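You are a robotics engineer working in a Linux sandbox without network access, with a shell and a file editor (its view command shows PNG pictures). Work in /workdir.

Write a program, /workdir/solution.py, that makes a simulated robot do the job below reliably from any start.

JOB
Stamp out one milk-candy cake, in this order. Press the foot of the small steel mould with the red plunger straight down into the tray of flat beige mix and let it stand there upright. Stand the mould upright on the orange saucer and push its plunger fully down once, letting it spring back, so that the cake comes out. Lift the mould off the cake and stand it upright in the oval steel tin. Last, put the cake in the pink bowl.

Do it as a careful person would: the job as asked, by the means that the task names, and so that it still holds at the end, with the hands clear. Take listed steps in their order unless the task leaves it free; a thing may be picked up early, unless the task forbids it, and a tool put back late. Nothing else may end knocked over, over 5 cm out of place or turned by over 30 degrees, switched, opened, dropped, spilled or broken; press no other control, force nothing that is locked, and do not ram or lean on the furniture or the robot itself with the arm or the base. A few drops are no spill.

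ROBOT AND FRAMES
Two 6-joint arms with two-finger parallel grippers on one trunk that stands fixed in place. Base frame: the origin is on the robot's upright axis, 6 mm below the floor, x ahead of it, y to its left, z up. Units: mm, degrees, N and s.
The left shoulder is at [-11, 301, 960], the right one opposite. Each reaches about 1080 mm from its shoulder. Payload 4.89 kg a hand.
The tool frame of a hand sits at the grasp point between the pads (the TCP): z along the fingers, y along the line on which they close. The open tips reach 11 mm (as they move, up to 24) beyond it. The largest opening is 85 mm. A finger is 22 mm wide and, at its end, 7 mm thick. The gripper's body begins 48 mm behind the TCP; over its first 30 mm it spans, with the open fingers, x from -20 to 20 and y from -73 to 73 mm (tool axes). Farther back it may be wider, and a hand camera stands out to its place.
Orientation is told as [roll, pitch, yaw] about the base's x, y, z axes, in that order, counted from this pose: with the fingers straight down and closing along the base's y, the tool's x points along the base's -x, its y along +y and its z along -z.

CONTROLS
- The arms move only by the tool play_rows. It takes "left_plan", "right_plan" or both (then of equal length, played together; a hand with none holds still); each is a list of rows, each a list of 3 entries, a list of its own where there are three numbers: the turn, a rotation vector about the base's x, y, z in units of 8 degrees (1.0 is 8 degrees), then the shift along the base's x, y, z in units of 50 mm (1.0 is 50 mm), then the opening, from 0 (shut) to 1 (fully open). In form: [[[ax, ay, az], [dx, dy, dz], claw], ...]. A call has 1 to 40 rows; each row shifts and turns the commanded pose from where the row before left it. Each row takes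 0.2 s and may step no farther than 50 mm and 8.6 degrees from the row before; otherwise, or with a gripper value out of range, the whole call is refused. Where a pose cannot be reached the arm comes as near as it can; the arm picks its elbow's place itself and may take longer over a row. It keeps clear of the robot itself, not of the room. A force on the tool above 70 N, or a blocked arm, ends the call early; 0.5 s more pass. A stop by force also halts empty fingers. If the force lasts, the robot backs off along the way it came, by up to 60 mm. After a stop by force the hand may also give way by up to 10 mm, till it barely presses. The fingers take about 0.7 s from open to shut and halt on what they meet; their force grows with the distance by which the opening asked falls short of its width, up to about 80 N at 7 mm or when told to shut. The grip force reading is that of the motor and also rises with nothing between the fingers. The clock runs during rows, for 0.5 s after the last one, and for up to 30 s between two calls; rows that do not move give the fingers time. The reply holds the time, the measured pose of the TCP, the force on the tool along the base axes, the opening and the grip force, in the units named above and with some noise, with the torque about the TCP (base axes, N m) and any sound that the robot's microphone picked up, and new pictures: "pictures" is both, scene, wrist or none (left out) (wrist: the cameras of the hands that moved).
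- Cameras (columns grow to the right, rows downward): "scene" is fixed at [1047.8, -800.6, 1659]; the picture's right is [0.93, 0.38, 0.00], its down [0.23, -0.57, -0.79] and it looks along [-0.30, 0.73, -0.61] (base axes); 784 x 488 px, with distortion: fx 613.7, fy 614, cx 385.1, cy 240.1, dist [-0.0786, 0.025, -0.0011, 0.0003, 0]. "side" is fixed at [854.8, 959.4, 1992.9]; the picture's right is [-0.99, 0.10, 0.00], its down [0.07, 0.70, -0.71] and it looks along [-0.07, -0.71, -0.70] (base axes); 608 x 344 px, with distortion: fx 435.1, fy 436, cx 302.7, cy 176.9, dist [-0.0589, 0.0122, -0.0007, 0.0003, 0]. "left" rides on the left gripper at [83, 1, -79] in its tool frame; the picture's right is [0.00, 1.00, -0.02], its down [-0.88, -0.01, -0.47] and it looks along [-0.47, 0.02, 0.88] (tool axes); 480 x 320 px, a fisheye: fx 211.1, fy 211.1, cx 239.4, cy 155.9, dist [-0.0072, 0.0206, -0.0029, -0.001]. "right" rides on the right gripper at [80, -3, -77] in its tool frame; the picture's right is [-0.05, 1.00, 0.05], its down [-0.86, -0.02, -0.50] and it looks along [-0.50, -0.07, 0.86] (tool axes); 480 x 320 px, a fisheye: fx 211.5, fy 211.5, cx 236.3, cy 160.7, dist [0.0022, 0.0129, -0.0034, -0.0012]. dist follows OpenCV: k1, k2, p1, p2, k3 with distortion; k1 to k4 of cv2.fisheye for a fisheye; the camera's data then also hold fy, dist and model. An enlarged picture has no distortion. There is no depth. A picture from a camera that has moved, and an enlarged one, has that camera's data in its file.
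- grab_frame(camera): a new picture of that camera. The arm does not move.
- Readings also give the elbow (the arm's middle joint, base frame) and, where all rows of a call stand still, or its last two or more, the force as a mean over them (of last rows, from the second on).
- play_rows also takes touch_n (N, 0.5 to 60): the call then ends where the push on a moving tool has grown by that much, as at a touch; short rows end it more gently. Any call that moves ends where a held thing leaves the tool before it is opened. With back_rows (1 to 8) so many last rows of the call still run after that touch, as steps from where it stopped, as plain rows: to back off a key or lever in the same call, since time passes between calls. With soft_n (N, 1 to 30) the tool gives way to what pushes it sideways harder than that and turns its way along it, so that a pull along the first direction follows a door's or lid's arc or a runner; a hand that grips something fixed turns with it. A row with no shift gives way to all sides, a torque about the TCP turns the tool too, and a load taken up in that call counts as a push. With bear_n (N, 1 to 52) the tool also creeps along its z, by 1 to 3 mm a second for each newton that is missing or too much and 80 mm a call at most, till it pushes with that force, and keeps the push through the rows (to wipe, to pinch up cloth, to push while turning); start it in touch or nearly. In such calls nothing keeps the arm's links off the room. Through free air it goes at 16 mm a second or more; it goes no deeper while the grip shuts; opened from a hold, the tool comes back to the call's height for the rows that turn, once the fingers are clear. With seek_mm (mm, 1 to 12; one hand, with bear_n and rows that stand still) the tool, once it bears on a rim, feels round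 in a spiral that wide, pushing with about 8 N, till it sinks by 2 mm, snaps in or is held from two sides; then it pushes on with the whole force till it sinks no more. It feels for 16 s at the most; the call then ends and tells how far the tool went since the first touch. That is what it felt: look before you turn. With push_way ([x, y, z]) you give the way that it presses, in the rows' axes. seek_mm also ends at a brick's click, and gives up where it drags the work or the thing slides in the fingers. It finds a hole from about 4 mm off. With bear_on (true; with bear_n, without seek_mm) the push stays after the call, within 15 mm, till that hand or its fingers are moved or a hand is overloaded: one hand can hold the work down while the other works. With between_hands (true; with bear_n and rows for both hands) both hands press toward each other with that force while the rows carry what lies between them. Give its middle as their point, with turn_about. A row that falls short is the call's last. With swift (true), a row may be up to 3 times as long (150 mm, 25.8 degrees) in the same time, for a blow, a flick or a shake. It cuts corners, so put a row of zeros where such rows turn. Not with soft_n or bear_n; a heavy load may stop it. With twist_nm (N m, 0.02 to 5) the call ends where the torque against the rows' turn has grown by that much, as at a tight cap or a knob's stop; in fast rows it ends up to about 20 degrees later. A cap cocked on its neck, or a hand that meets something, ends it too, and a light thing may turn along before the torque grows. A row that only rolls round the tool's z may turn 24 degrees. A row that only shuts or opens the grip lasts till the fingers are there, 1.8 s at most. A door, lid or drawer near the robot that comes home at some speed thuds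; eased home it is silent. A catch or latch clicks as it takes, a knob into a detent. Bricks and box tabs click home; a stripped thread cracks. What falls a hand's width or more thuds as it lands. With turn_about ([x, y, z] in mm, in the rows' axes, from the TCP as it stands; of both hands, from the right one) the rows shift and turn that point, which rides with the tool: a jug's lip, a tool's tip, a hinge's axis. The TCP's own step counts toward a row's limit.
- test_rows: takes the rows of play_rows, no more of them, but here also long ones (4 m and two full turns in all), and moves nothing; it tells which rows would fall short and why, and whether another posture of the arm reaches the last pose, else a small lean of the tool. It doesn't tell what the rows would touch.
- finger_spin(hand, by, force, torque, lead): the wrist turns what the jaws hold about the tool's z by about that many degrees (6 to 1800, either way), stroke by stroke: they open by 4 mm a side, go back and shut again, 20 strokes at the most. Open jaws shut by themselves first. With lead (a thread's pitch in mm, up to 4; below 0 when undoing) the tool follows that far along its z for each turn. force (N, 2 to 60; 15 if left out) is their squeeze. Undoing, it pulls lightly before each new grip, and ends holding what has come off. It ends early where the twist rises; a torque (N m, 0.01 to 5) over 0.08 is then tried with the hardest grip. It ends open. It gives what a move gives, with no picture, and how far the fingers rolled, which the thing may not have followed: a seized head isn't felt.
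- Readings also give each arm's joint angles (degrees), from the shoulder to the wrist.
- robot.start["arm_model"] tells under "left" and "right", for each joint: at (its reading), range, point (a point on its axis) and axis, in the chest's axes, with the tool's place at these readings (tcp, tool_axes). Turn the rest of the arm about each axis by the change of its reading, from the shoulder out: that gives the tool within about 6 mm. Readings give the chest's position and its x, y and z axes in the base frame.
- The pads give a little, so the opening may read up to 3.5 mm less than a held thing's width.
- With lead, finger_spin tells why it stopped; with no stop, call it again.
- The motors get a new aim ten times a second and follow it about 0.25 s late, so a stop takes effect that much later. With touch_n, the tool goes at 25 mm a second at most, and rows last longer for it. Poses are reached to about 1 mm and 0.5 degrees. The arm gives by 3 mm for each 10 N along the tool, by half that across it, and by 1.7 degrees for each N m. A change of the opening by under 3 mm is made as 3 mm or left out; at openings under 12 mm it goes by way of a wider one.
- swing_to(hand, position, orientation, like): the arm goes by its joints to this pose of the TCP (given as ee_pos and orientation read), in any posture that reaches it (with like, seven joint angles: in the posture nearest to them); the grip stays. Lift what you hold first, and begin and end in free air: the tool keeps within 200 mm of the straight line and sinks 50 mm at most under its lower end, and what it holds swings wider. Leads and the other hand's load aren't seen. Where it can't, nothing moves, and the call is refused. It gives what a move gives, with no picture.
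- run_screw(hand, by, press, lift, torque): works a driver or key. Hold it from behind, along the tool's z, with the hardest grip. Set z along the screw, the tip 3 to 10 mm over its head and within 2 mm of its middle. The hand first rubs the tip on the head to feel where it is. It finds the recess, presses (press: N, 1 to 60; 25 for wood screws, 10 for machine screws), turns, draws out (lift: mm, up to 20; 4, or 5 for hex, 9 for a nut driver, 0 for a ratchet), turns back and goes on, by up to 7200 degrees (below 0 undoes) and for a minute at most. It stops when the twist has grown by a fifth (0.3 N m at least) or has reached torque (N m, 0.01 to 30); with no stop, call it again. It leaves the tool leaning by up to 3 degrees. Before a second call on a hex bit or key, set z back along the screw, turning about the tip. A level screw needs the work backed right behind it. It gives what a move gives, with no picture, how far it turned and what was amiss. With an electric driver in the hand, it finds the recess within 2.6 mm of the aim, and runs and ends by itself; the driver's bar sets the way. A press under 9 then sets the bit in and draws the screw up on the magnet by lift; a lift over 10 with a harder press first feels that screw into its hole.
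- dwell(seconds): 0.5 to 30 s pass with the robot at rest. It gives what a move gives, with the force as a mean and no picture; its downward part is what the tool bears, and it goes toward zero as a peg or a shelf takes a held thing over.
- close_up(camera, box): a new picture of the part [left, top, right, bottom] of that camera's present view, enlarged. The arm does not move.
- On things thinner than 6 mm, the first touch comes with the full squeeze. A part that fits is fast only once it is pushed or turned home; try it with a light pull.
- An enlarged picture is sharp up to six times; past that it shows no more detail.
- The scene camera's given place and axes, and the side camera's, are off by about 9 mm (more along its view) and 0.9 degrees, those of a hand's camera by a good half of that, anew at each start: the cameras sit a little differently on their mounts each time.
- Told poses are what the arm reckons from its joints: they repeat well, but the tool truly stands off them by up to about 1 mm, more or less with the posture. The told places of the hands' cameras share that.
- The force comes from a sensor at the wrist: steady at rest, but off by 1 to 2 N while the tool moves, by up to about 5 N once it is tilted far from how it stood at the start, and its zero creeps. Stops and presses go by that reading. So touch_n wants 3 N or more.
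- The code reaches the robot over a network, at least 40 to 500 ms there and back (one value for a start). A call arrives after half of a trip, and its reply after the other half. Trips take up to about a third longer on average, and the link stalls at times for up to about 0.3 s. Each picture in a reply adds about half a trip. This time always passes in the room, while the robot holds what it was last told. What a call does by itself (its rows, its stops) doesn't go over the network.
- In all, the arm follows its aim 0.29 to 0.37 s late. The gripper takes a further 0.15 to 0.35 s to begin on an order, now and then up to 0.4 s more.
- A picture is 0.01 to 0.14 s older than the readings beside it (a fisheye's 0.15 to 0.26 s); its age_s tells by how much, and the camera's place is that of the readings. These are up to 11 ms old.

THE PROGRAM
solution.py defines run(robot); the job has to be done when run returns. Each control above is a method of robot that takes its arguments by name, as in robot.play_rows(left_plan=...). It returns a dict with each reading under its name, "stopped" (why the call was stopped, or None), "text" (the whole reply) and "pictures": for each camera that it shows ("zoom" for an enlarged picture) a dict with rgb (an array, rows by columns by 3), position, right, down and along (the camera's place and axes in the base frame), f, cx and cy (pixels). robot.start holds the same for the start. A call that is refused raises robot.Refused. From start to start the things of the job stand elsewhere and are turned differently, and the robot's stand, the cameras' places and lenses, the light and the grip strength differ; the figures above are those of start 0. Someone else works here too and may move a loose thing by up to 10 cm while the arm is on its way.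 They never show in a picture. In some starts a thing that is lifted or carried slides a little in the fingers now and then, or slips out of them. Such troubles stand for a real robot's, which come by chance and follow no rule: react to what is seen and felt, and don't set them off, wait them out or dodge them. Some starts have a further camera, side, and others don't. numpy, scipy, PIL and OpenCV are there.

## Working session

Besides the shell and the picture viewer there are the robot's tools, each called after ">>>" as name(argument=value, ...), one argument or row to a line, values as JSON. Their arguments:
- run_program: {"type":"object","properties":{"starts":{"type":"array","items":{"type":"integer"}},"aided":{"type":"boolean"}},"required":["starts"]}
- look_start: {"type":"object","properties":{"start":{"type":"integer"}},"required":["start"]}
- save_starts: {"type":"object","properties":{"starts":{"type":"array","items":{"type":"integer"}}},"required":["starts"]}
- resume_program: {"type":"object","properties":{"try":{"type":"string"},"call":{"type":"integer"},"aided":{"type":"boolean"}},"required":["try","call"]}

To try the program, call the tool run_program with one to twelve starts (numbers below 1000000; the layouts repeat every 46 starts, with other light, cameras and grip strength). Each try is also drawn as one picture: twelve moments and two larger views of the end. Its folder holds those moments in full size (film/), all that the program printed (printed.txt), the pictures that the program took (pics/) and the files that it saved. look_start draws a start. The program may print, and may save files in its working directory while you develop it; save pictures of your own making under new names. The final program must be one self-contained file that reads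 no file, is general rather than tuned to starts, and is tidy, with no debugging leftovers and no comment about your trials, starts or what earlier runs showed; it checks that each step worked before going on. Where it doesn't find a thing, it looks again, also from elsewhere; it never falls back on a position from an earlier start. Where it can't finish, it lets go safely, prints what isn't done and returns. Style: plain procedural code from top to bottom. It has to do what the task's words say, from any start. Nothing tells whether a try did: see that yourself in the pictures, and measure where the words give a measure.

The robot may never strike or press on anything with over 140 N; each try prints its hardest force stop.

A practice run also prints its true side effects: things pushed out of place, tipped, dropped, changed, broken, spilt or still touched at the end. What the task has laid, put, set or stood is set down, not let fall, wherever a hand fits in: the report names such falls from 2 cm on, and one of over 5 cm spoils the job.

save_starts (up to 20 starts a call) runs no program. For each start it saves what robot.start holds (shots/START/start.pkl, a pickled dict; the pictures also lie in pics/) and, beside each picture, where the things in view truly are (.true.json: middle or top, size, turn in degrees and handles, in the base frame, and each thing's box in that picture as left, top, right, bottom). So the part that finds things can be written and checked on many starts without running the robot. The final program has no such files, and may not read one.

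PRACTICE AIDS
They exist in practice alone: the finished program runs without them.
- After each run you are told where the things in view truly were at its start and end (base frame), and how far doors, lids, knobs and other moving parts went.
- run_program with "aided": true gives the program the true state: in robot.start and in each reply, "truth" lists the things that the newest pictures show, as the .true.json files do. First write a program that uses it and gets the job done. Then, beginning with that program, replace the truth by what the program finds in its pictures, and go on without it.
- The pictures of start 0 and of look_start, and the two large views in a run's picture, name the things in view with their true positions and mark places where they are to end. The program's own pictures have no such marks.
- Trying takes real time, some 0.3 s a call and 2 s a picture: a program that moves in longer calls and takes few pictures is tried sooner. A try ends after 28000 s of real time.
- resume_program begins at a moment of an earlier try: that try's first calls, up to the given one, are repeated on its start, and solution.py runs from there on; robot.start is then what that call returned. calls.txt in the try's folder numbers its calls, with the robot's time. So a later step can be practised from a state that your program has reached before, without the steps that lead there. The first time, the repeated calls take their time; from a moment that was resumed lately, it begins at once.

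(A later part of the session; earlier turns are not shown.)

```bash
cd /workdir && cat src/f_job.py
```

```text
# ---------------------------------------------------------------- the job

def let_go(hand, opening):
    grip(hand, opening)
    world.holder = world.held = None


def holds_something(hand):
    """Whether the fingers are kept from the opening that was asked of them."""
    return (world.reading[hand + '_gripper_width'] > max(world.opening[hand] + 0.2, 5.0)
            and world.reading[hand + '_gripper_force'] > 0.8)


def approach_station(grasp):
    """The pose at travel height from which the fingers come straight to the stem."""
    return drawn_back(grasp, (grasp.tcp[2] - world.counter - TRAVEL_HEIGHT) / grasp.axes[2, 2])


def close_on_stem(grasp):
    width, _ = grip(grasp.hand, 0.0)
    if abs(width / (STEM_WIDTH * world.scale) - 1) > 0.25:
        raise Mishap(f'the fingers closed to {width:.0f} mm, not on the stem')
    world.holder, world.held, world.grasp = grasp.hand, 'mould', grasp


def pick_mould(vessel):
    """Take the mould by its stem, with the hand that best brings it to the vessel, and lift it."""
    for _ in range(TRIES):
        get_mould_upright()
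        grasp = required(plan_mould_grasp(vessel), 'take hold of the mould')
        yaw = world.things['mould'].yaw
        travel(approach_station(grasp))
        if not unmoved(grasp.hand, 'mould', 4) or abs(wrap(world.things['mould'].yaw - yaw, 180)) > 5:
            continue
        world.opening[grasp.hand] = STEM_OPENING
        glide(drawn_back(stem_pose(grasp, world.things['mould'].place), 65), 25.0)
        if unmoved(grasp.hand, 'mould', 5):
            break
        rise(grasp.hand)
    else:
        raise Stuck('the mould does not stay in one place')
    grasp = stem_pose(grasp, world.things['mould'].place)
    glide(grasp, touch_n=6)
    close_on_stem(grasp)
    world.knob_in_hand = knob_in_hand(grasp.hand)
    glide(moved(grasp, UP * 30), 5.0)
    glide(lifted(grasp, CARRY_HEIGHT), 15.0)
    return grasp.hand


def knob_in_hand(hand):
    """Where the held mould's knob is, in tool axes."""
    if not holds_something(hand):
        raise Mishap('the mould is not in the fingers')
    now, cam = hand_pose(hand), picture(hand)
    knob = drawn_back(now, -STEM_CROSSING).tcp + UP * ((KNOB_HEIGHT - FOOT_HEIGHT) * world.scale - 17.5)
    found = knob_outline(cam, knob)
    if found:
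        middle, half_axes = found
        knob = cam['position'] + (middle - cam['position']) * KNOB_RADIUS * world.scale / half_axes[1]
    return (knob - now.tcp) @ now.axes


def right_mould():
    """Stand the toppled mould on a bare spot. If it lies badly for that, lay it down there another way round."""
    mould = world.things['mould']
    others = [(cost + 8, choice) for cost, choice in plan_righting(mould.place, mould.axis, OTHER_SLANTS)]
    grasp, slant = required(cheapest(plan_righting(mould.place, mould.axis, RIGHTING_SLANTS) + others),
                            'take hold of the toppled mould')
    hand, spot = grasp.hand, bare_spot([grasp.hand])
    goal = cheapest(slanted_holds(hand, spot, UP, RIGHTING_SLANTS[0])) if slant in RIGHTING_SLANTS else None
    goal = required(goal or plan_laying(hand, slant, spot), 'lay the mould down')
    world.opening[hand] = TIGHT_OPENING
    travel(approach_station(grasp))
    glide(drawn_back(grasp, 30), 20.0, touch_n=5)
    feel_toward(grasp, 4)
    close_on_stem(grasp)
    glide(moved(grasp, UP * 30), 5.0)
    rise(hand)
    travel(lifted(goal, TRAVEL_HEIGHT))
    glide(moved(goal, UP * 60), 20.0)
    if not (feel_toward(moved(goal, UP * 15), 4) or feel_down(hand, 35, 4)):
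        raise Mishap('the mould met nothing to rest on')
    let_go(hand, FULL_OPENING)
    mould.place = spot
    glide(drawn_back(hand_pose(hand), 50), 5.0)
    rise(hand)


def get_mould_upright():
    for _ in range(TRIES):
        if world.things['mould'].upright:
            return
        try:
            right_mould()
        except Mishap as mishap:
            print('Trying again, because', mishap)
            empty_hands()
        find('mould')
    raise Stuck('the toppled mould does not come to stand again')


def set_mould(hand, vessel):
    """Stand the held mould on the vessel, or on the counter if only the other arm reaches the vessel."""
    for _ in range(TRIES):
        now = hand_pose(hand)
        tilt = 5.0 * round(now.tilt / 5)
        foot = world.things[vessel].place if vessel else bare_spot(HANDS)
        goal = cheapest(settings(hand, tilt, posture(now).swing, foot, vessel))
        if goal is None and vessel:
            vessel = None
            continue
        travel(station(required(goal, 'set the mould down'), foot, world.counter + CARRY_HEIGHT))
        if vessel is None or unmoved(hand, vessel, 6):
            break
    else:
        raise Stuck(f'the {vessel} does not stay in one place')
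    goal = stem_pose(goal, world.things[vessel].place if vessel else foot)
    travel(lifted(goal, CARRY_HEIGHT))
    slide_in_fingers = goal.axes @ (knob_in_hand(hand) - world.knob_in_hand)
    goal = moved(goal, -slide_in_fingers)
    glide(moved(goal, UP * 45), 10.0)
    glide(moved(goal, UP * 8), touch_n=5)
    if not feel_down(hand, 25, 10 if vessel == 'tray' else 4):
        raise Mishap('the mould met nothing to stand on')
    if vessel in ('tray', 'saucer') and not unmoved(hand, vessel, 18):
        raise Mishap(f'the {vessel} is no longer under the mould')
    if vessel == 'tray':
        press(hand)
    let_go(hand, STEM_OPENING)
    world.things['mould'].place = floor_under(drawn_back(goal, -STEM_CROSSING).tcp)
    glide(drawn_back(hand_pose(hand), 15), 5.0)
    rise(hand)
    for name in (vessel, 'mould') if vessel else ('mould',):
        unmoved(hand, name, 10)


def stands_on(vessel):
    return not world.holder and world.things['mould'].upright and vessel_under(world.things['mould'].place) == vessel


def stand_mould(vessel):
    """Bring the mould straight down on the vessel's floor and leave it there. Returns whether it stands on it."""
    set_mould(world.holder or pick_mould(vessel), vessel)
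    return stands_on(vessel)


def push_to_stop(push):
    """From 10 mm above the knob, push down until the hand sinks no more, and come back. Returns whether it did."""
    hand, stroke, step = push.hand, PLUNGER_TRAVEL * world.scale, (np.zeros(3), -2.0 * UP)
    count, depths = int((6 + stroke) / 2), []
    halted = play(hand, [step] * count)
    while not halted and max(depths, default=0) < stroke + 8 and len(depths) < 20:
        halted, count = play(hand, [step]), count + 1
        depths.append(push.tcp[2] - hand_pose(hand).tcp[2])
        stalled = len(depths) > 2 and depths[-1] - depths[-3] < 0.55 and depths[-1] > stroke - 6
        halted = halted or stalled or world.reading[hand + '_force'][2] > 58
    play(hand, [(np.zeros(3), 2.0 * UP)] * count)
    return halted


def push_plunger():
    """Push the plunger to its stop once, with the shut fingers. Returns whether that is done and it has sprung back."""
    if 'cake' in world.things:
        return True
    if not stands_on('saucer') and not stand_mould('saucer'):
        return False
    push = required(plan_push(), 'push the plunger')
    view = moved(drawn_back(push, 70), -UP * 20)
    travel(view)
    if not unmoved(push.hand, 'mould', 2):
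        return False
    grip(push.hand, 0.0)
    glide(moved(push, UP * 10), 15.0)
    if push_to_stop(push):
        mould = world.things['mould']
        world.things['cake'] = SimpleNamespace(place=mould.place, yaw=mould.yaw, size=1.0)
    world.opening[push.hand] = STEM_OPENING
    glide(view, 15.0)
    return unmoved(push.hand, 'mould', 5) and 'cake' in world.things


def pinch(hand, width):
    """Close on the cake step by step until it is held lightly. More than 1 mm under its width would dent it."""
    asked = width + 2.0
    for _ in range(2 * TRIES):
        reading, force = grip(hand, asked)
        if 1.2 < force < DENTING_FORCE and reading > asked + 0.65:
            return
        grip(hand, reading + 7)
        asked = min(reading - 0.8, asked - 0.1) if force < DENTING_FORCE else reading - 0.7
    raise Mishap('the fingers did not get hold of the cake')


def pick_cake():
    """Take the cake lightly between the finger tips, and lift it."""
    for _ in range(TRIES):
        grasp = required(plan_cake_grasp(), 'take hold of the cake')
        hand, width = grasp.hand, cake_width(grasp.heading)
        world.opening[hand] = LOOK_OPENING
        travel(station(grasp, world.things['cake'].place, world.counter + TRAVEL_HEIGHT))
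        if not unmoved(hand, 'cake', 5) or abs(cake_width(grasp.heading) - width) > 3:
            continue
        world.opening[hand] = width + 14
        glide(moved(cake_pose(grasp, world.things['cake'].place, width), UP * 35), 25.0)
        if unmoved(hand, 'cake', 6):
            break
        rise(hand)
    else:
        raise Stuck('the cake does not stay in one place')
    width = cake_width(grasp.heading)
    grasp = cake_pose(grasp, world.things['cake'].place, width)
    glide(moved(grasp, UP * 20), 5.0)
    if not feel_down(hand, 32, 3):
        raise Mishap('the finger tips met nothing beside the cake')
    grasp = moved(grasp, UP * (hand_pose(hand).tcp[2] + 3.0 - grasp.tcp[2]))
    glide(grasp)
    pinch(hand, width)
    world.holder, world.held, world.grasp = hand, 'cake', grasp
    glide(moved(grasp, UP * 25), 5.0)
    rise(hand)
    return hand


def hand_cake_over(hand, width):
    """Lay the held cake where the other hand can take it: back on the saucer, or else on the counter."""
    spot, now = world.things['saucer'].place, hand_pose(hand)
    if max(apart(spot, base) for base in world.base.values()) > 950:
        spot = bare_spot(HANDS)
    goals = [cake_pose(swung(hand, spot, swing, tilt), spot, width)
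             for swing, tilt in product(SWINGS, world.grasp.tilt + np.array([0.0, 8.0, 16.0]))]
    options = [(effort(goal, ('saucer',)) + detour(goal) + goal.tilt / 4, goal)
               for goal in goals if same_side(goal, now)]
    goal = required(cheapest(options), 'hand the cake over')
    travel(lifted(goal, TRAVEL_HEIGHT))
    glide(moved(goal, UP * 10), touch_n=4)
    feel_down(hand, 10, 3)
    return spot


def lower_cake(hand, width):
    """Bring the held cake down into the bowl, with an eye on the bowl all the way. Returns the place under it."""
    for _ in range(TRIES):
        rise(hand)
        goal, bowl = plan_release(hand, world.grasp.tilt, width), world.things['bowl'].place
        if goal is None:
            return hand_cake_over(hand, width)
        travel(station(goal, bowl, world.counter + TRAVEL_HEIGHT))
        if not unmoved(hand, 'bowl', 6):
            continue
        glide(lifted(goal, OVER_BOWL_HEIGHT), 20.0)
        if not unmoved(hand, 'bowl', 6):
            continue
        goal = within_reach(moved(goal, world.things['bowl'].place - bowl))
        glide(lifted(goal, OVER_BOWL_HEIGHT - 10), 5.0)
        if not play(hand, steps_between(hand_pose(hand), within_reach(moved(goal, UP * 10)), 4.0), touch_n=4):
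            play(hand, steps_between(hand_pose(hand), goal, 1.2), touch_n=3)
        if not holds_something(hand):
            raise Mishap('the cake is not in the fingers')
        if unmoved(hand, 'bowl', 10) and hand_pose(hand).tcp[2] < goal.tcp[2] + 12:
            return world.things['bowl'].place
    raise Stuck('the hand does not get down into the bowl')


def set_cake(hand):
    """Lay the held cake down, draw the hand back, and see where it lies."""
    width = world.reading[hand + '_gripper_width']
    spot = world.things['cake'].place = lower_cake(hand, width)
    let_go(hand, width + 8)
    glide(lifted(hand_pose(hand), OVER_BOWL_HEIGHT), 10.0)
    world.opening[hand] = LOOK_OPENING
    travel(station(hand_pose(hand), spot, world.counter + TRAVEL_HEIGHT))
    for name in ('bowl', 'cake') if vessel_under(spot) == 'bowl' else ('cake',):
        unmoved(hand, name, 10)


def cake_in_bowl():
    return not world.holder and vessel_under(world.things['cake'].place) == 'bowl'


def put_cake_in_bowl():
    if not cake_in_bowl():
        set_cake(world.holder or pick_cake())
    return cake_in_bowl()


def recover():
    """Get the hands clear after a step went wrong. What is still held stays in the fingers; what fell is looked for."""
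    lost = world.held if world.holder and not holds_something(world.holder) else None
    if lost:
        world.things[lost].place = floor_under(hand_pose(world.holder).tcp)
        world.to_find = ['bowl', 'cake'] if lost == 'cake' else ['mould']
        world.holder = world.held = None
    for hand in set(HANDS) - world.parked:
        if world.holder != hand:
            grip(hand, max(STEM_OPENING, world.opening[hand]))
        rise(hand)
    while world.to_find:
        find(world.to_find[0])
        world.to_find.pop(0)


def persist(step, *arguments):
    """Repeat a step until it tells that it has worked."""
    upset = False
    for _ in range(TRIES):
        try:
            if upset:
                recover()
            upset = False
            if step(*arguments):
                return
        except Mishap as mishap:
            print('Trying again, because', mishap)
            upset = True
    raise Stuck('a step went wrong too often')


def empty_hands():
    """Put what is still held back where it was taken, and lift the hands."""
    for hand in set(HANDS) - world.parked:
        if world.holder == hand and holds_something(hand):
            rise(hand)
            travel(lifted(world.grasp, TRAVEL_HEIGHT))
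            feel_toward(moved(world.grasp, -UP * 5), 4)
        let_go(hand, np.clip(world.reading[hand + '_gripper_width'] + 10, TIGHT_OPENING, LOOK_OPENING))
        rise(hand)


def run(robot):
    start = robot.start
    world.robot, world.reading = robot, start
    world.base = {hand: np.add(start['chest position'], start['arm_model'][hand]['point'][0]) for hand in HANDS}
    world.opening = {hand: LOOK_OPENING for hand in HANDS}
    world.parked, world.camera_error, world.things, world.to_find = set(), {}, {}, []
    world.holder = world.held = None
    world.scale = 0.95
    world.counter = COUNTER_HEIGHT * world.scale
    to_do = ['pressing the mould into the mix', 'standing it on the saucer', 'pushing its plunger',
             'standing it in the tin', 'putting the cake in the bowl']
    try:
        persist(survey)
        persist(stand_mould, 'tray')
        to_do.pop(0)
        persist(stand_mould, 'saucer')
        to_do.pop(0)
        persist(push_plunger)
        to_do.pop(0)
        persist(stand_mould, 'tin')
        to_do.pop(0)
        persist(put_cake_in_bowl)
        print('Done: the mould stands in the tin and the cake lies in the bowl.')
    except Exception as trouble:
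        print(f'Not done: {", ".join(to_do)}; {trouble}.')
    try:
        empty_hands()
        for hand in set(HANDS) - world.parked:
            park(hand)
    except Exception as trouble:
        print(f'The hands are not clear: {trouble}.')
```

View /workdir/runs/024_start144/film.png

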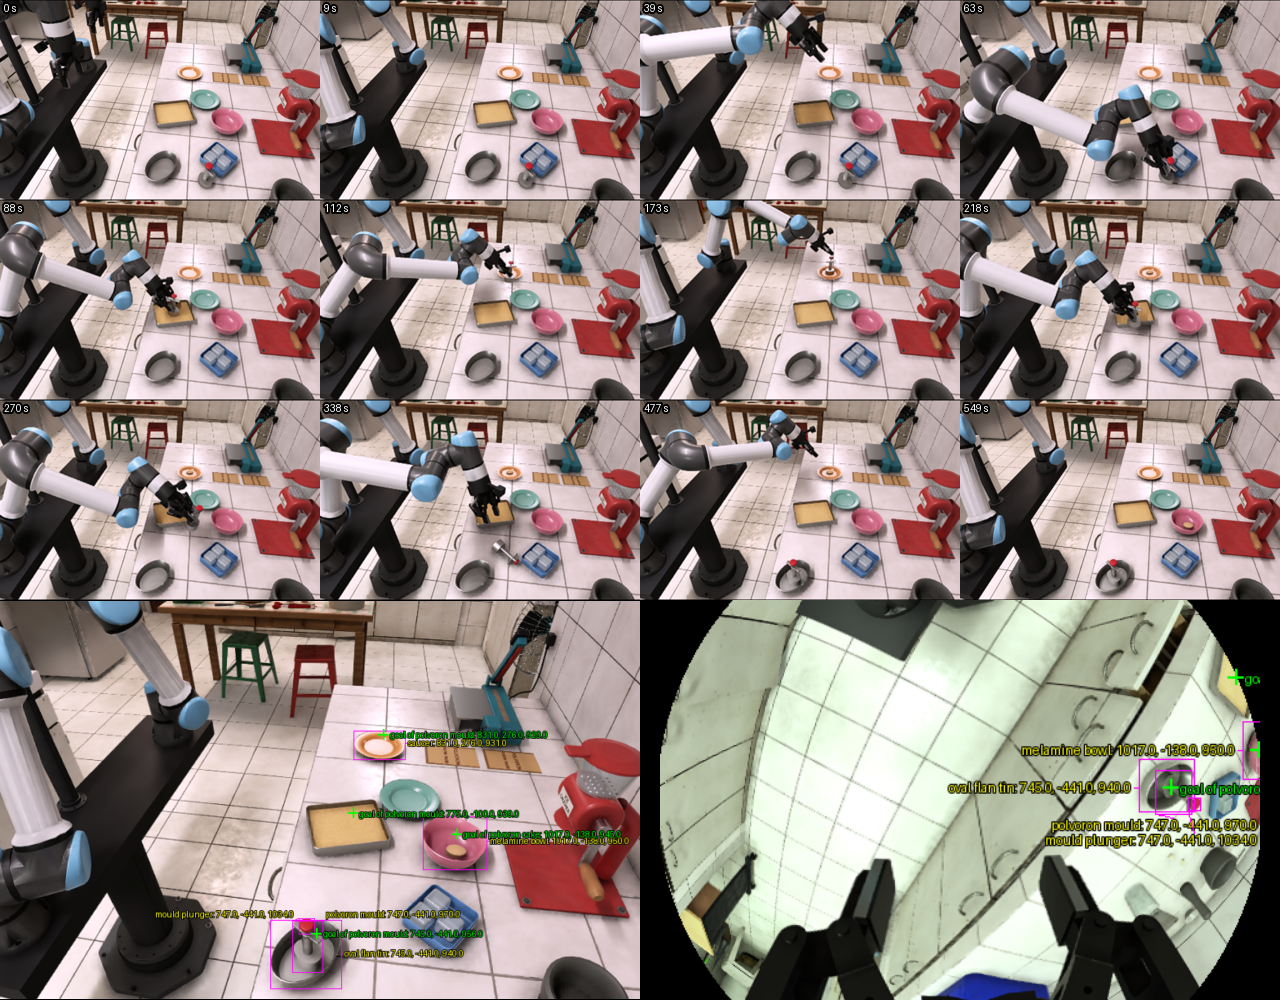

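```bash
cd /workdir && sed -n 118,132p runs/024_start144/moves.txt | cut -c1-260; echo; grep -n "left the tool" -B3 runs/024_start144/moves.txt | cut -c1-260; echo; cat runs/024_start161/printed.txt | cut -c1-200 | tail -50
```

```text
211 t361.3 right n13 [855.9, -313.2, 947.9] [1.5, -12.1, 140.5] F[-0.3, -0.2, 0.2] w32.4 gf0.1 q[-3.8, 53.6, 0.0, 37.8, 80.6, 84.1, -144.9] None []
212 t363.5 right n4 [855.9, -313.2, 948.0] [1.5, -12.1, 140.5] F[-0.3, -0.3, 0.8] w18.4 gf50.0 q[-3.8, 53.6, 0.0, 37.8, 80.6, 84.1, -144.9] None []
213 t365.9 right n8 [855.6, -313.2, 977.2] [1.1, -11.7, 141.0] F[-0.4, -0.2, -0.8] w18.4 gf50.0 q[-3.8, 53.0, 0.0, 34.6, 77.4, 84.1, -145.4] None []
214 t368.8 right n10 [840.7, -312.6, 1090.4] [1.1, -11.7, 141.0] F[0.3, 0.0, -0.4] w18.4 gf49.1 q[-3.8, 56.4, 0.0, 11.1, 57.3, 84.1, -145.5] None []
215 t376.9 right n36 [330.6, -601.5, 1280.7] [-0.2, -0.2, -58.1] F[-0.3, -0.2, -0.3] w18.4 gf50.0 q[-58.0, -21.8, 0.0, 86.5, 64.9, 90.2, 0.1] None []
216 t378.3 right n3 [330.5, -600.5, 1280.4] [-0.2, -0.2, -58.0] F[-0.2, 0.3, -0.2] w18.4 gf50.0 q[-57.9, -21.9, 0.0, 86.6, 64.9, 90.2, 0.1] None []
217 t384.0 right n24 [888.5, -444.1, 1090.9] [0.2, 62.1, -156.3] F[-3.8, 1.2, -1.2] w18.4 gf49.4 q[-21.9, 32.3, 0.0, 87.5, 172.9, 51.0, 154.5] None []
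218 t385.4 right n3 [890.5, -443.8, 1089.9] [0.2, 62.1, -155.7] F[-3.9, 1.5, -1.5] w18.4 gf49.3 q[-21.9, 32.7, 0.0, 87.0, 172.4, 50.5, 154.1] None []
219 t387.3 right n5 [889.7, -445.1, 1036.1] [0.2, 62.1, -155.7] F[-3.9, 1.4, -1.2] w18.4 gf50.3 q[-22.0, 36.5, 0.0, 89.7, 178.9, 50.4, 154.0] None []
220 t388.7 right n3 [890.7, -443.7, 1036.3] [-1.1, 61.8, -156.9] F[-3.9, 1.0, -1.1] w18.4 gf49.5 q[-21.9, 36.5, 0.0, 89.3, 178.0, 50.4, 154.3] None []
221 t393.4 right n19 [891.0, -443.2, 990.9] [0.2, 62.1, -155.7] F[-3.8, 1.0, -1.7] w18.4 gf49.4 q[-21.8, 40.5, 0.0, 90.8, 184.0, 50.6, 154.1] None []
222 t395.5 right n30 [891.1, -443.2, 986.3] [0.3, 62.2, -155.7] F[-3.9, 1.5, 0.1] w18.4 gf49.6 q[-21.8, 40.9, 0.0, 90.9, 184.7, 50.6, 154.2] stopped in row 8 (right hand): the force on the tool changed by as much as was asked; the commanded pose now lies on th
223 t398.0 right n4 [891.0, -443.2, 986.2] [0.3, 62.1, -155.7] F[-4.1, 1.3, -0.8] w85.3 gf0.0 q[-21.8, 40.9, 0.0, 90.9, 184.6, 50.6, 154.1] None []
224 t401.4 right n13 [849.9, -461.1, 1009.2] [0.3, 62.1, -155.7] F[-3.7, 1.3, -1.2] w85.3 gf0.0 q[-24.9, 34.6, 0.0, 97.9, 183.7, 48.2, 151.7] None []
225 t405.1 right n14 [709.4, -523.5, 1090.9] [0.4, 62.1, -155.8] F[-3.2, 1.0, -1.5] w85.3 gf0.1 q[-38.5, 11.8, 0.0, 115.6, 168.6, 38.5, 138.0] None []

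68-122 t211.4 right n8 [821.3, 274.2, 1013.4] [-0.2, 44.8, -158.0] F[-2.7, 0.9, -1.7] w18.9 gf50.0 q[37.4, 69.2, 0.0, 20.0, 133.1, 100.5, -169.0] None []
69-123 t213.2 right n5 [820.4, 274.2, 1055.0] [0.0, 45.2, -157.8] F[-2.7, 1.7, -1.5] w18.9 gf50.1 q[37.4, 70.0, 0.0, 12.5, 126.8, 100.8, -169.1] None []
70-124 t217.9 right n19 [779.5, -216.0, 1054.6] [0.1, 45.0, 164.9] F[-1.9, 0.5, -0.3] w18.9 gf49.9 q[11.4, 24.2, 0.0, 94.5, 160.5, 108.5, -160.5] None []
71:126 t220.2 right n8 [763.6, -348.0, 1055.3] [-0.3, 44.9, 154.6] F[-1.4, -0.1, 0.5] w0.0 gf32.9 q[1.1, 19.3, 0.0, 101.6, 162.6, 108.1, -160.5] stopped in row 5 (right hand): the held thing left the tool; the commanded pose is now the measured one []
--
104-185 t319.6 right n6 [852.4, -244.3, 1055.5] [-0.1, 45.1, 130.8] F[-0.4, -1.8, 0.2] w18.9 gf49.7 q[13.8, 38.6, 0.0, 67.3, 130.5, 129.0, -125.9] None []
105-186 t321.9 right n7 [794.2, -218.1, 1055.1] [0.1, 44.5, 159.9] F[-1.8, -0.4, -0.2] w18.9 gf49.5 q[12.1, 26.5, 0.0, 90.2, 156.5, 112.0, -155.8] None []
106-188 t324.1 right n4 [782.7, -262.9, 1055.0] [0.1, 45.2, 156.8] F[-2.1, -0.5, -0.2] w18.9 gf50.0 q[9.0, 24.0, 0.0, 94.6, 158.9, 112.3, -156.0] None []
107:190 t326.0 right n8 [757.2, -356.1, 1055.3] [-0.3, 45.2, 149.2] F[-1.0, 0.1, 1.0] w0.0 gf37.5 q[1.8, 19.3, 0.0, 101.4, 161.2, 112.2, -155.8] stopped in row 4 (right hand): the held thing left the tool; the commanded pose is now the measured one []

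[77 t141] set_mould right saucer
Trying again, because the right hand fell 76 mm short
[80 t147] set_mould right saucer
Trying again, because the right hand fell 25 mm short
[83 t151] set_mould right saucer
Trying again, because the right hand fell 12 mm short
[86 t155] set_mould right saucer
   88 look r saucer True sw278 t45 h135 [ 403.4 -583.1  813.8] yaw 0 sc 0.82 sz 0.960 d 5.2 | err [0.4 0.9] 4.8 yaw -66 tilt 0
knob_in_hand [ 38.6   1.  -26.1]
feel_down True h59.8 F[-2.8, 0.0, 0.0]
   95 look r saucer True sw279 t45 h60 [ 402.2 -584.4  813.8] yaw 0 sc 0.90 sz 0.960 d 1.8 | err [-0.8 -0.4] 4.8 yaw -66 tilt 0
   99 look r saucer True sw262 t45 h171 [ 404.7 -583.2  813.8] yaw 0 sc 0.76 sz 0.960 d 2.8 | err [1.7 0.8] 4.8 yaw -66 tilt 0
   101 look r mould True sw262 t45 h171 [ 405.3 -585.5  813.8] yaw 81 sc 0.00 sz 0.000 d 1.2 | err [1.3 0.5] -0.2 yaw -1 tilt 0
[101 t176] push_plunger
   104 look r mould True sw254 t45 h159 [ 405.1 -585.4  813.8] yaw 82 sc 0.00 sz 0.000 d 0.2 | err [1.1 0.6] -0.2 yaw 0 tilt 0
push_to_stop True
   118 look r mould True sw254 t45 h160 [ 405.9 -585.4  813.8] yaw 82 sc 0.00 sz 0.000 d 0.8 | err [0.9 0.6] -0.2 yaw 0 tilt 0
[118 t199] pick_mould tin
   121 look r mould True sw263 t45 h170 [ 406.6 -585.2  813.8] yaw 81 sc 0.00 sz 0.000 d 0.8 | err [1.6 0.8] -0.2 yaw -1 tilt 0
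   124 look r mould True sw274 t45 h105 [ 405.4 -585.1  813.8] yaw 81 sc 0.00 sz 0.000 d 1.2 | err [0.4 0.9] -0.2 yaw -1 tilt 0
close_on_stem r sw281 t45 b0 span255
knob_in_hand [ 39.6  -0.1 -23.5]
[129 t216] set_mould right tin
   131 look r tin True sw346 t45 h135 [  288.5 -1438.5   812.4] yaw 88 sc 0.71 sz 1.020 d 4.5 | err [2.5 0.5] 3.4 yaw -1 tilt 0
knob_in_hand [ 39.3   0.3 -23.1]
feel_down True h58.3 F[-2.0, 0.3, 0.5]
   140 look r tin True sw344 t45 h170 [  288.5 -1439.7   812.4] yaw 92 sc 0.66 sz 0.980 d 1.2 | err [ 2.5 -0.7] 3.4 yaw 3 tilt 0
   142 look r mould True sw344 t45 h170 [  289.6 -1439.    812.4] yaw 85 sc 0.00 sz 0.000 d 0.9 | err [0.6 1. ] -0.6 yaw 2 tilt 0
[142 t240] pick_cake
   145 look r cake True sw285 t25 h170 [ 406.3 -585.4  813.8] yaw 84 sc 0.91 sz 1.000 d 1.2
   148 look r cake True sw285 t25 h66 [ 405.1 -585.4  813.8] yaw 84 sc 0.90 sz 1.000 d 1.2
feel_down True h29.6 F[-1.0, 0.7, 0.6]
pinch seen 30.7 read 29.9 asked 29.1 gf 4.5
[162 t286] set_cake right
plan_release 25.0 r sw346 t22 b0 span645 fall 2
   164 look r bowl True sw346 t23 h171 [  620.  -1038.6   814.2] yaw 0 sc 0.85 sz 0.980 d 4.5 | err [2.  0.4] 5.2 yaw 4 tilt 0
  !! bowl moved [  618. -1039.   836.] -> [ 625. -956.  836.] tilt 0 calls 164..166
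   166 look r bowl False sw346 t22 h105
[167 t296] find bowl
   169 look r bowl True sw340 t22 h170 [ 626.2 -953.6  814.2] yaw 0 sc 0.70 sz 1.000 d 85.2 | err [1.2 2.4] 5.2 yaw 5 tilt 0
plan_release 25.0 r sw346 t22 b0 span590 fall 2
   171 look r bowl True sw346 t22 h170 [ 626.1 -954.8  814.2] yaw 0 sc 0.85 sz 1.000 d 1.2 | err [1.1 1.2] 5.2 yaw 5 tilt 0
   173 look r bowl True sw346 t23 h106 [ 626.  -954.8  814.2] yaw 0 sc 0.85 sz 1.000 d 0.1 | err [1.  1.2] 5.2 yaw 5 tilt 0
   177 look r bowl True sw346 t23 h35 [ 623.5 -953.6  814.2] yaw 0 sc 0.80 sz 1.020 d 2.8 | err [-1.5  2.4] 5.2 yaw 5 tilt 0
   181 look r bowl True sw346 t23 h170 [ 627.1 -954.9  814.2] yaw 0 sc 0.81 sz 0.980 d 3.8 | err [2.1 1.1] 5.2 yaw 5 tilt 0
   183 look r cake True sw346 t23 h170 [ 628.9 -957.2  814.2] yaw 124 sc 0.89 sz 0.970 d 6.5
Done: the mould stands in the tin and the cake lies in the bowl.
[183 t319] empty_hands
END calls 186 pics 70 t 329.1 scale 0.891 counter 808.9 {'right': array([  5.3,   5.3, -10.5])} cpu 22
                                                                                                                                                                                                        
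```

```bash
cd /workdir && cat src/a_head.py src/c_arm.py
```

```text
"""Stamp out one milk-candy cake with the polvoron mould and put it in the pink bowl.

Units are mm, degrees and N, in the base frame. Sizes of things are nominal and are multiplied by
the scale of the workplace, which is measured on the mould's knob.
"""
from functools import cache
from itertools import combinations, product, repeat
from types import SimpleNamespace

import cv2
import numpy as np
from scipy.ndimage import gaussian_filter1d
from scipy.spatial.transform import Rotation

HANDS = ('left', 'right')
OTHER_HAND = {'left': 'right', 'right': 'left'}
SIDE = {'left': -1.0, 'right': 1.0}
UP = np.array([0.0, 0.0, 1.0])
TRIES = 8
EDGE_WAYS = 18
LEAST_MATCH, LEAST_CAKE_MATCH, LEAST_MOULD_MATCH = 0.42, 0.62, 0.22

# The arms. "Swing" is the tool's heading off the plane of its arm; the last joint can't pass a swing of 0.
UPPER_ARM, FOREARM, WRIST_ASIDE, WRIST_LINK, HAND_LENGTH = 425.0, 392.0, 134.0, 100.0, 242.0
LONGEST_SPAN = 813.0
SWINGS = [*range(14, 135, 6), *range(346, 225, -6)]
FINGERS_DOWN = np.diag([1.0, -1.0, -1.0])
CAMERA_MOUNT = np.array([82.0, 0.0, -78.0])
CLEAR_SIGHT = np.array([-0.375, 0.0, 0.927])
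FULL_OPENING, LOOK_OPENING, STEM_OPENING, TIGHT_OPENING = 85.0, 70.0, 48.0, 32.0
STEM_CROSSING = 15.0
# Angles between the fingers and a toppled mould's stem that clear its bar; below 0 the camera is on the foot's side.
RIGHTING_SLANTS, OTHER_SLANTS = (62, 68, 74), (85, 100, 115, -62, -74, -85, -100, -115)
SURVEY_Z, TRAVEL_HEIGHT, CARRY_HEIGHT, OVER_BOWL_HEIGHT = 1280.0, 170.0, 135.0, 105.0

# The things. Axes are half axes.
COUNTER_HEIGHT = 927.0
WHOLE_COUNTER = np.array([700.0, 0.0, 0.0]), 1200
FOOT_AXES, FOOT_HEIGHT = (28.0, 21.5), 29.5
STEM_WIDTH = 19.0
BAR_AXES, BAR_HEIGHT = (29.5, 5.2), 89.0
KNOB_RADIUS, KNOB_HEIGHT, MOULD_HEIGHT = 12.37, 109.5, 114.0
PLUNGER_TRAVEL = 12.7
CAKE_AXES, CAKE_HEIGHT, DENTING_FORCE = (22.2, 17.1), 13.5, 7.0
TIN_BOTTOM_AXES = (60.0, 38.0)
BOWL_PROFILE = (0, 30, 42, 50, 57, 61, 66, 70, 71), (6, 6, 10, 16, 26, 36, 59, 59, 0)
# The rim's axes and height, the floor's height and share of the width, and the sizes that the vessel comes in.
VESSELS = {
    'bowl': SimpleNamespace(axes=(68.5, 68.5), rim=59.0, floor=6.0, flat=0.5, sizes=(0.98, 1.0, 1.02)),
    'saucer': SimpleNamespace(axes=(75.0, 75.0), rim=18.0, floor=5.5, flat=0.55, sizes=np.arange(0.9, 1.11, 0.02)),
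    'tray': SimpleNamespace(axes=(88.5, 73.0), rim=32.0, floor=18.5, flat=0.85, sizes=(1.0,)),
    'tin': SimpleNamespace(axes=(71.0, 46.5), rim=38.0, floor=4.0, flat=0.75, sizes=(0.98, 1.02)),
}
CAKE = SimpleNamespace(axes=CAKE_AXES, rim=CAKE_HEIGHT, floor=0.0, sizes=(0.94, 0.97, 1.0, 1.03, 1.06))
SHAPES = dict(VESSELS, cake=CAKE)

# What the program knows about the robot and the counter as it goes.
world = SimpleNamespace()


class Stuck(Exception):
    """The job cannot be finished."""


class Mishap(Exception):
    """A step went wrong and can be tried again."""


# ---------------------------------------------------------------- arms

def pose(hand, tcp, heading, tilt, bank=0.0):
    """The pose in which the tool, camera on top, leans forward along heading by tilt and to the left by bank."""
    axes = Rotation.from_euler('ZXY', [heading, bank, -tilt], degrees=True).as_matrix() @ FINGERS_DOWN
    return SimpleNamespace(hand=hand, tcp=np.asarray(tcp, float), heading=heading, tilt=tilt, bank=bank, axes=axes)


def pose_with_axes(hand, tcp, axes):
    heading, bank, pitch = Rotation.from_matrix(axes @ FINGERS_DOWN).as_euler('ZXY', degrees=True)
    return pose(hand, tcp, heading, -pitch, bank)


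def moved(start, offset):
    return SimpleNamespace(**dict(vars(start), tcp=start.tcp + offset))


def lifted(start, height):
    """The pose straight above or below, at this height over the counter."""
    return moved(start, UP * (world.counter + height - start.tcp[2]))


def drawn_back(start, distance):
    return moved(start, -distance * start.axes[:, 2])


def arm_plane(hand, point, aside):
    """The heading of the arm's plane when a point of its hand lies so far to the left of that plane."""
    base = world.base[hand]
    return bearing(base, point) - np.degrees(np.arcsin(np.clip(aside / apart(point, base), -1, 1)))


def swung(hand, tcp, swing, tilt, bank=0.0):
    """The pose with this swing."""
    aside = SIDE[hand] * WRIST_ASIDE + HAND_LENGTH * pose(hand, tcp, swing, tilt, bank).axes[1, 2]
    return pose(hand, tcp, arm_plane(hand, tcp, aside) + swing, tilt, bank)


def hand_pose(hand):
    """The hand's measured pose."""
    turn = Rotation.from_euler('xyz', world.reading[hand + '_orientation'], degrees=True)
    return pose_with_axes(hand, world.reading[hand + '_ee_pos'], turn.as_matrix() @ np.diag([-1.0, 1.0, -1.0]))


def posture(goal):
    """How the arm stands at a pose. The twist is the angle of its last joint, which goes along with the swing."""
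    base, side, fingers = world.base[goal.hand], SIDE[goal.hand], goal.axes[:, 2]
    wrist = goal.tcp - HAND_LENGTH * fingers
    plane = arm_plane(goal.hand, wrist, side * WRIST_ASIDE)
    forward, aside = level(plane), side * WRIST_ASIDE * level(plane + 90)
    link = unit((fingers @ forward) * UP - fingers[2] * forward)
    forearm_end = wrist - WRIST_LINK * link - aside
    ahead, rise = (forearm_end - base) @ forward, forearm_end[2] - base[2]
    span = np.hypot(ahead, rise)
    cosine = (span ** 2 + UPPER_ARM ** 2 - FOREARM ** 2) / (2 * span * UPPER_ARM)
    lift = np.arctan2(rise, ahead) + np.arccos(np.clip(cosine, -1, 1))
    elbow = base + UPPER_ARM * (np.cos(lift) * forward + np.sin(lift) * UP)
    swing = (goal.heading - plane) % 360
    twist = swing + wrap(bearing((0, 0), link @ goal.axes) - swing)
    return SimpleNamespace(swing=swing, twist=twist, link=link, forward=forward, ahead=ahead, span=span,
                           joints=np.array([elbow + aside, elbow, forearm_end, forearm_end + aside, wrist]))


def within_reach(goal):
    """The pose, drawn toward the arm's base as far as the arm needs."""
    for _ in range(3):
        arm = posture(goal)
        if arm.span > LONGEST_SPAN:
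            goal = moved(goal, arm.forward * (LONGEST_SPAN - arm.span) * arm.span / arm.ahead)
    return goal


def play(hand, steps, **limits):
    """Play steps of (turn, shift) at the hand's present opening. Returns whether the hand was stopped."""
    rows = [[list(np.divide(turn, 8.0)), list(np.divide(shift, 50.0)), world.opening[hand] / FULL_OPENING]
            for turn, shift in steps]
    for first in range(0, len(rows), 40):
        world.reading = world.robot.play_rows(**{hand + '_plan': rows[first:first + 40]}, **limits)
        if world.reading['stopped']:
            return True
    return False


def standing_still(count):
    return [(np.zeros(3), np.zeros(3))] * count


def grip(hand, opening):
    """Bring the fingers to an opening. Returns the width and the force that they then read."""
    world.opening[hand] = opening
    for _ in range(3):
        if not play(hand, standing_still(4)):
            break
    return world.reading[hand + '_gripper_width'], world.reading[hand + '_gripper_force']


def steps_between(start, goal, stride):
    """Steps along the straight line between two poses, kept within the arm's reach."""
    ends = [np.r_[end.tcp, posture(end).swing, end.tilt, end.bank] for end in (start, goal)]
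    count = int(max(np.linalg.norm(goal.tcp - start.tcp) / stride, np.linalg.norm((ends[1] - ends[0])[3:]) / 7)) + 1
    for _ in range(TRIES):
        way = [within_reach(swung(goal.hand, point[:3], *point[3:])) for point in np.linspace(*ends, count + 1)[1:-1]]
        steps = [(Rotation.from_matrix(after.axes @ before.axes.T).as_rotvec(degrees=True), after.tcp - before.tcp)
                 for before, after in zip([start, *way], [*way, goal])]
        if (np.linalg.norm(steps, axis=2) < (8.4, 49.0)).all():
            return steps
        count += 1 + count // 4
    raise Mishap('the arm has no smooth way to its goal')


def glide(goal, stride=40.0, **limits):
    """Move straight to a pose, and make sure that the hand is there."""
    goal = within_reach(goal)
    for _ in range(2):
        if play(goal.hand, steps_between(hand_pose(goal.hand), goal, stride) + standing_still(2), **limits):
            raise Mishap(world.reading['stopped'])
        miss = np.linalg.norm(hand_pose(goal.hand).tcp - goal.tcp)
        if miss < 1.2:
            break
    if miss > 6:
        raise Mishap(f'the {goal.hand} hand fell {miss:.0f} mm short')


def feel_down(hand, depth, force):
    """Sink slowly by depth at most, until the push has grown by force. Returns whether it did."""
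    count = int(depth / 1.2) + 1
    return play(hand, [(np.zeros(3), -UP * depth / count)] * count, touch_n=force)


def feel_toward(goal, force):
    """Move slowly to a pose, until the push has grown by force. Returns whether it did."""
    return play(goal.hand, steps_between(hand_pose(goal.hand), within_reach(goal), 2.5), touch_n=force)


def press(hand):
    """From a light touch, press down for a moment with the 10 N or so that the arm's give makes of 5 mm."""
    play(hand, [(np.zeros(3), -2.5 * UP)] * 2 + standing_still(5) + [(np.zeros(3), 2.5 * UP)] * 2)


def rise(hand):
    """Lift the hand to the height at which it travels."""
    now = hand_pose(hand)
    lack = world.counter + TRAVEL_HEIGHT - now.tcp[2]
    if lack > 3:
        glide(moved(now, UP * lack) if world.holder == hand else drawn_back(now, -lack / now.axes[2, 2]), 15.0)


def parking_place(hand):
    return np.array([330.0, -SIDE[hand] * 600.0, SURVEY_Z])


def park(hand):
    """Take the hand high up beside its own shoulder, out of the other's way."""
    glide(swung(hand, parking_place(hand), 180.0, 0.0))
    world.parked.add(hand)


def travel(goal):
    """Move through free air to a pose above the things on the counter."""
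    if OTHER_HAND[goal.hand] not in world.parked:
        park(OTHER_HAND[goal.hand])
    if abs(posture(goal).swing - posture(hand_pose(goal.hand)).swing) > 185:
        park(goal.hand)
    world.parked.discard(goal.hand)
    glide(goal, 30.0 if world.holder else 45.0)
```

```bash
cd /workdir && awk '$1>=74 && $1<=96' runs/024_start161/moves.txt | cut -c1-300
```

```text
74 t136.6 right n4 [315.1, -931.5, 880.1] [0.0, 44.9, 79.2] F[-2.3, 0.8, -0.1] w16.7 gf96.4 q[-67.5, 25.8, 0.0, 129.2, 194.7, 112.8, -155.0] None []
76 t139.2 right n8 [314.9, -931.6, 909.3] [0.1, 45.4, 78.8] F[-2.2, 0.1, -1.4] w16.7 gf96.8 q[-67.2, 21.6, 0.0, 128.6, 190.1, 113.6, -154.6] None []
77 t141.0 right n5 [315.6, -931.2, 943.5] [0.1, 44.8, 79.2] F[-2.7, 0.5, -1.4] w16.7 gf96.0 q[-67.5, 16.3, 0.0, 127.5, 183.4, 112.8, -155.0] None []
78 t144.4 right n17 [262.6, -571.3, 944.2] [-0.4, 44.7, 80.4] F[-2.0, -0.4, -1.6] w16.7 gf96.6 q[-31.4, -29.4, 0.0, 158.9, 150.1, 130.7, -119.6] None ["right hand out of reach, approached as far as the arm can: row 13 (row 13: the arm would meet the robot's body; short by 18.0 mm and 2.0 degrees)"]
79 t145.4 right n5 [263.2, -570.7, 943.7] [-0.3, 44.7, 80.4] F[-2.4, -0.5, -2.3] w16.7 gf97.1 q[-31.1, -29.3, 0.0, 158.9, 150.0, 130.7, -119.3] None ["right hand out of reach, approached as far as the arm can: row 1 (row 1: the arm would meet the robot's body; short by 25.0 mm and 3.0 degrees)"]
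80 t147.2 right n5 [262.7, -570.6, 979.3] [-0.3, 44.7, 80.4] F[-2.7, -0.1, -1.6] w16.7 gf97.2 q[-31.2, -36.1, 0.0, 154.6, 138.9, 130.7, -119.4] None []
81 t148.6 right n5 [255.4, -518.3, 954.0] [-0.2, 45.1, 87.5] F[-2.5, -0.1, -1.2] w16.7 gf97.3 q[-18.8, -39.7, 0.0, 158.6, 134.9, 132.7, -112.6] None ["right hand out of reach, approached as far as the arm can: row 3 (row 3: the arm would meet the robot's body; short by 26.0 mm and 4.0 degrees)"]
82 t149.6 right n3 [255.8, -517.5, 953.9] [-0.2, 45.1, 88.0] F[-2.3, -0.5, -1.1] w16.7 gf96.5 q[-18.6, -39.9, 0.0, 158.8, 135.1, 132.6, -113.1] None ["right hand out of reach, approached as far as the arm can: row 1 (row 1: the arm would meet the robot's body; short by 24.0 mm and 4.0 degrees)"]
83 t151.2 right n4 [255.0, -517.4, 978.8] [-0.2, 45.1, 88.0] F[-3.1, -0.3, -1.6] w16.7 gf97.1 q[-18.6, -43.8, 0.0, 155.5, 127.9, 132.6, -113.1] None []
84 t152.4 right n4 [253.0, -501.7, 954.2] [0.0, 45.0, 90.7] F[-2.6, 0.2, -0.9] w16.7 gf96.9 q[-14.3, -42.1, 0.0, 158.7, 131.3, 133.1, -110.9] None ["right hand out of reach, approached as far as the arm can: row 2 (row 2: the arm would meet the robot's body; short by 12.0 mm and 1.0 degrees)"]
85 t153.4 right n3 [252.9, -501.8, 954.2] [0.0, 45.0, 90.7] F[-2.5, 0.4, -1.0] w16.7 gf96.7 q[-14.4, -42.0, 0.0, 158.7, 131.2, 133.1, -110.9] None ["right hand out of reach, approached as far as the arm can: row 1 (row 1: the arm would meet the robot's body; short by 12.0 mm and 1.0 degrees)"]
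86 t154.9 right n4 [253.0, -501.4, 978.3] [0.0, 45.0, 90.7] F[-2.5, 0.1, -1.9] w16.7 gf96.3 q[-14.2, -45.3, 0.0, 155.4, 124.6, 133.1, -110.7] None []
87 t156.5 right n4 [261.3, -480.5, 943.9] [-0.1, 45.0, 91.1] F[-2.4, 0.0, -1.5] w16.7 gf96.6 q[-7.0, -36.6, 0.0, 157.3, 128.9, 134.4, -101.5] None []
89 t159.3 right n8 [405.9, -573.1, 943.9] [0.4, 44.9, 80.2] F[-2.5, 0.5, -1.4] w16.7 gf96.6 q[-18.6, -2.4, 0.0, 138.7, 144.3, 134.3, -101.8] None []
91 t161.6 right n6 [405.0, -574.2, 913.1] [-0.2, 44.9, 79.6] F[-2.7, -0.2, -1.4] w16.7 gf96.8 q[-18.8, 2.5, 0.0, 141.0, 152.1, 134.3, -102.0] None []
92 t163.0 right n3 [406.2, -574.5, 911.8] [-0.1, 45.4, 79.7] F[-2.5, 0.2, -1.5] w16.7 gf96.6 q[-18.5, 3.1, 0.0, 141.0, 152.5, 134.8, -101.8] None []
93 t165.6 right n3 [406.0, -575.2, 876.2] [-0.2, 44.9, 80.1] F[-2.7, 0.2, -0.9] w16.7 gf96.7 q[-18.9, 9.4, 0.0, 143.0, 161.6, 134.1, -102.8] None []
94 t168.2 right n21 [405.8, -575.0, 868.7] [-0.2, 44.9, 80.1] F[-2.8, 0.0, 0.0] w16.7 gf96.9 q[-18.9, 10.9, 0.0, 143.3, 163.4, 134.1, -102.9] stopped in row 9 (right hand): the force on the tool changed by as much as was asked; the commanded pose now lies on the row's line, as far along as the tool 
96 t170.7 right n4 [405.8, -575.0, 868.7] [-0.2, 44.9, 80.1] F[-2.5, -0.3, -0.2] w49.0 gf0.0 q[-18.9, 10.9, 0.0, 143.3, 163.4, 134.1, -102.9] None []
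```

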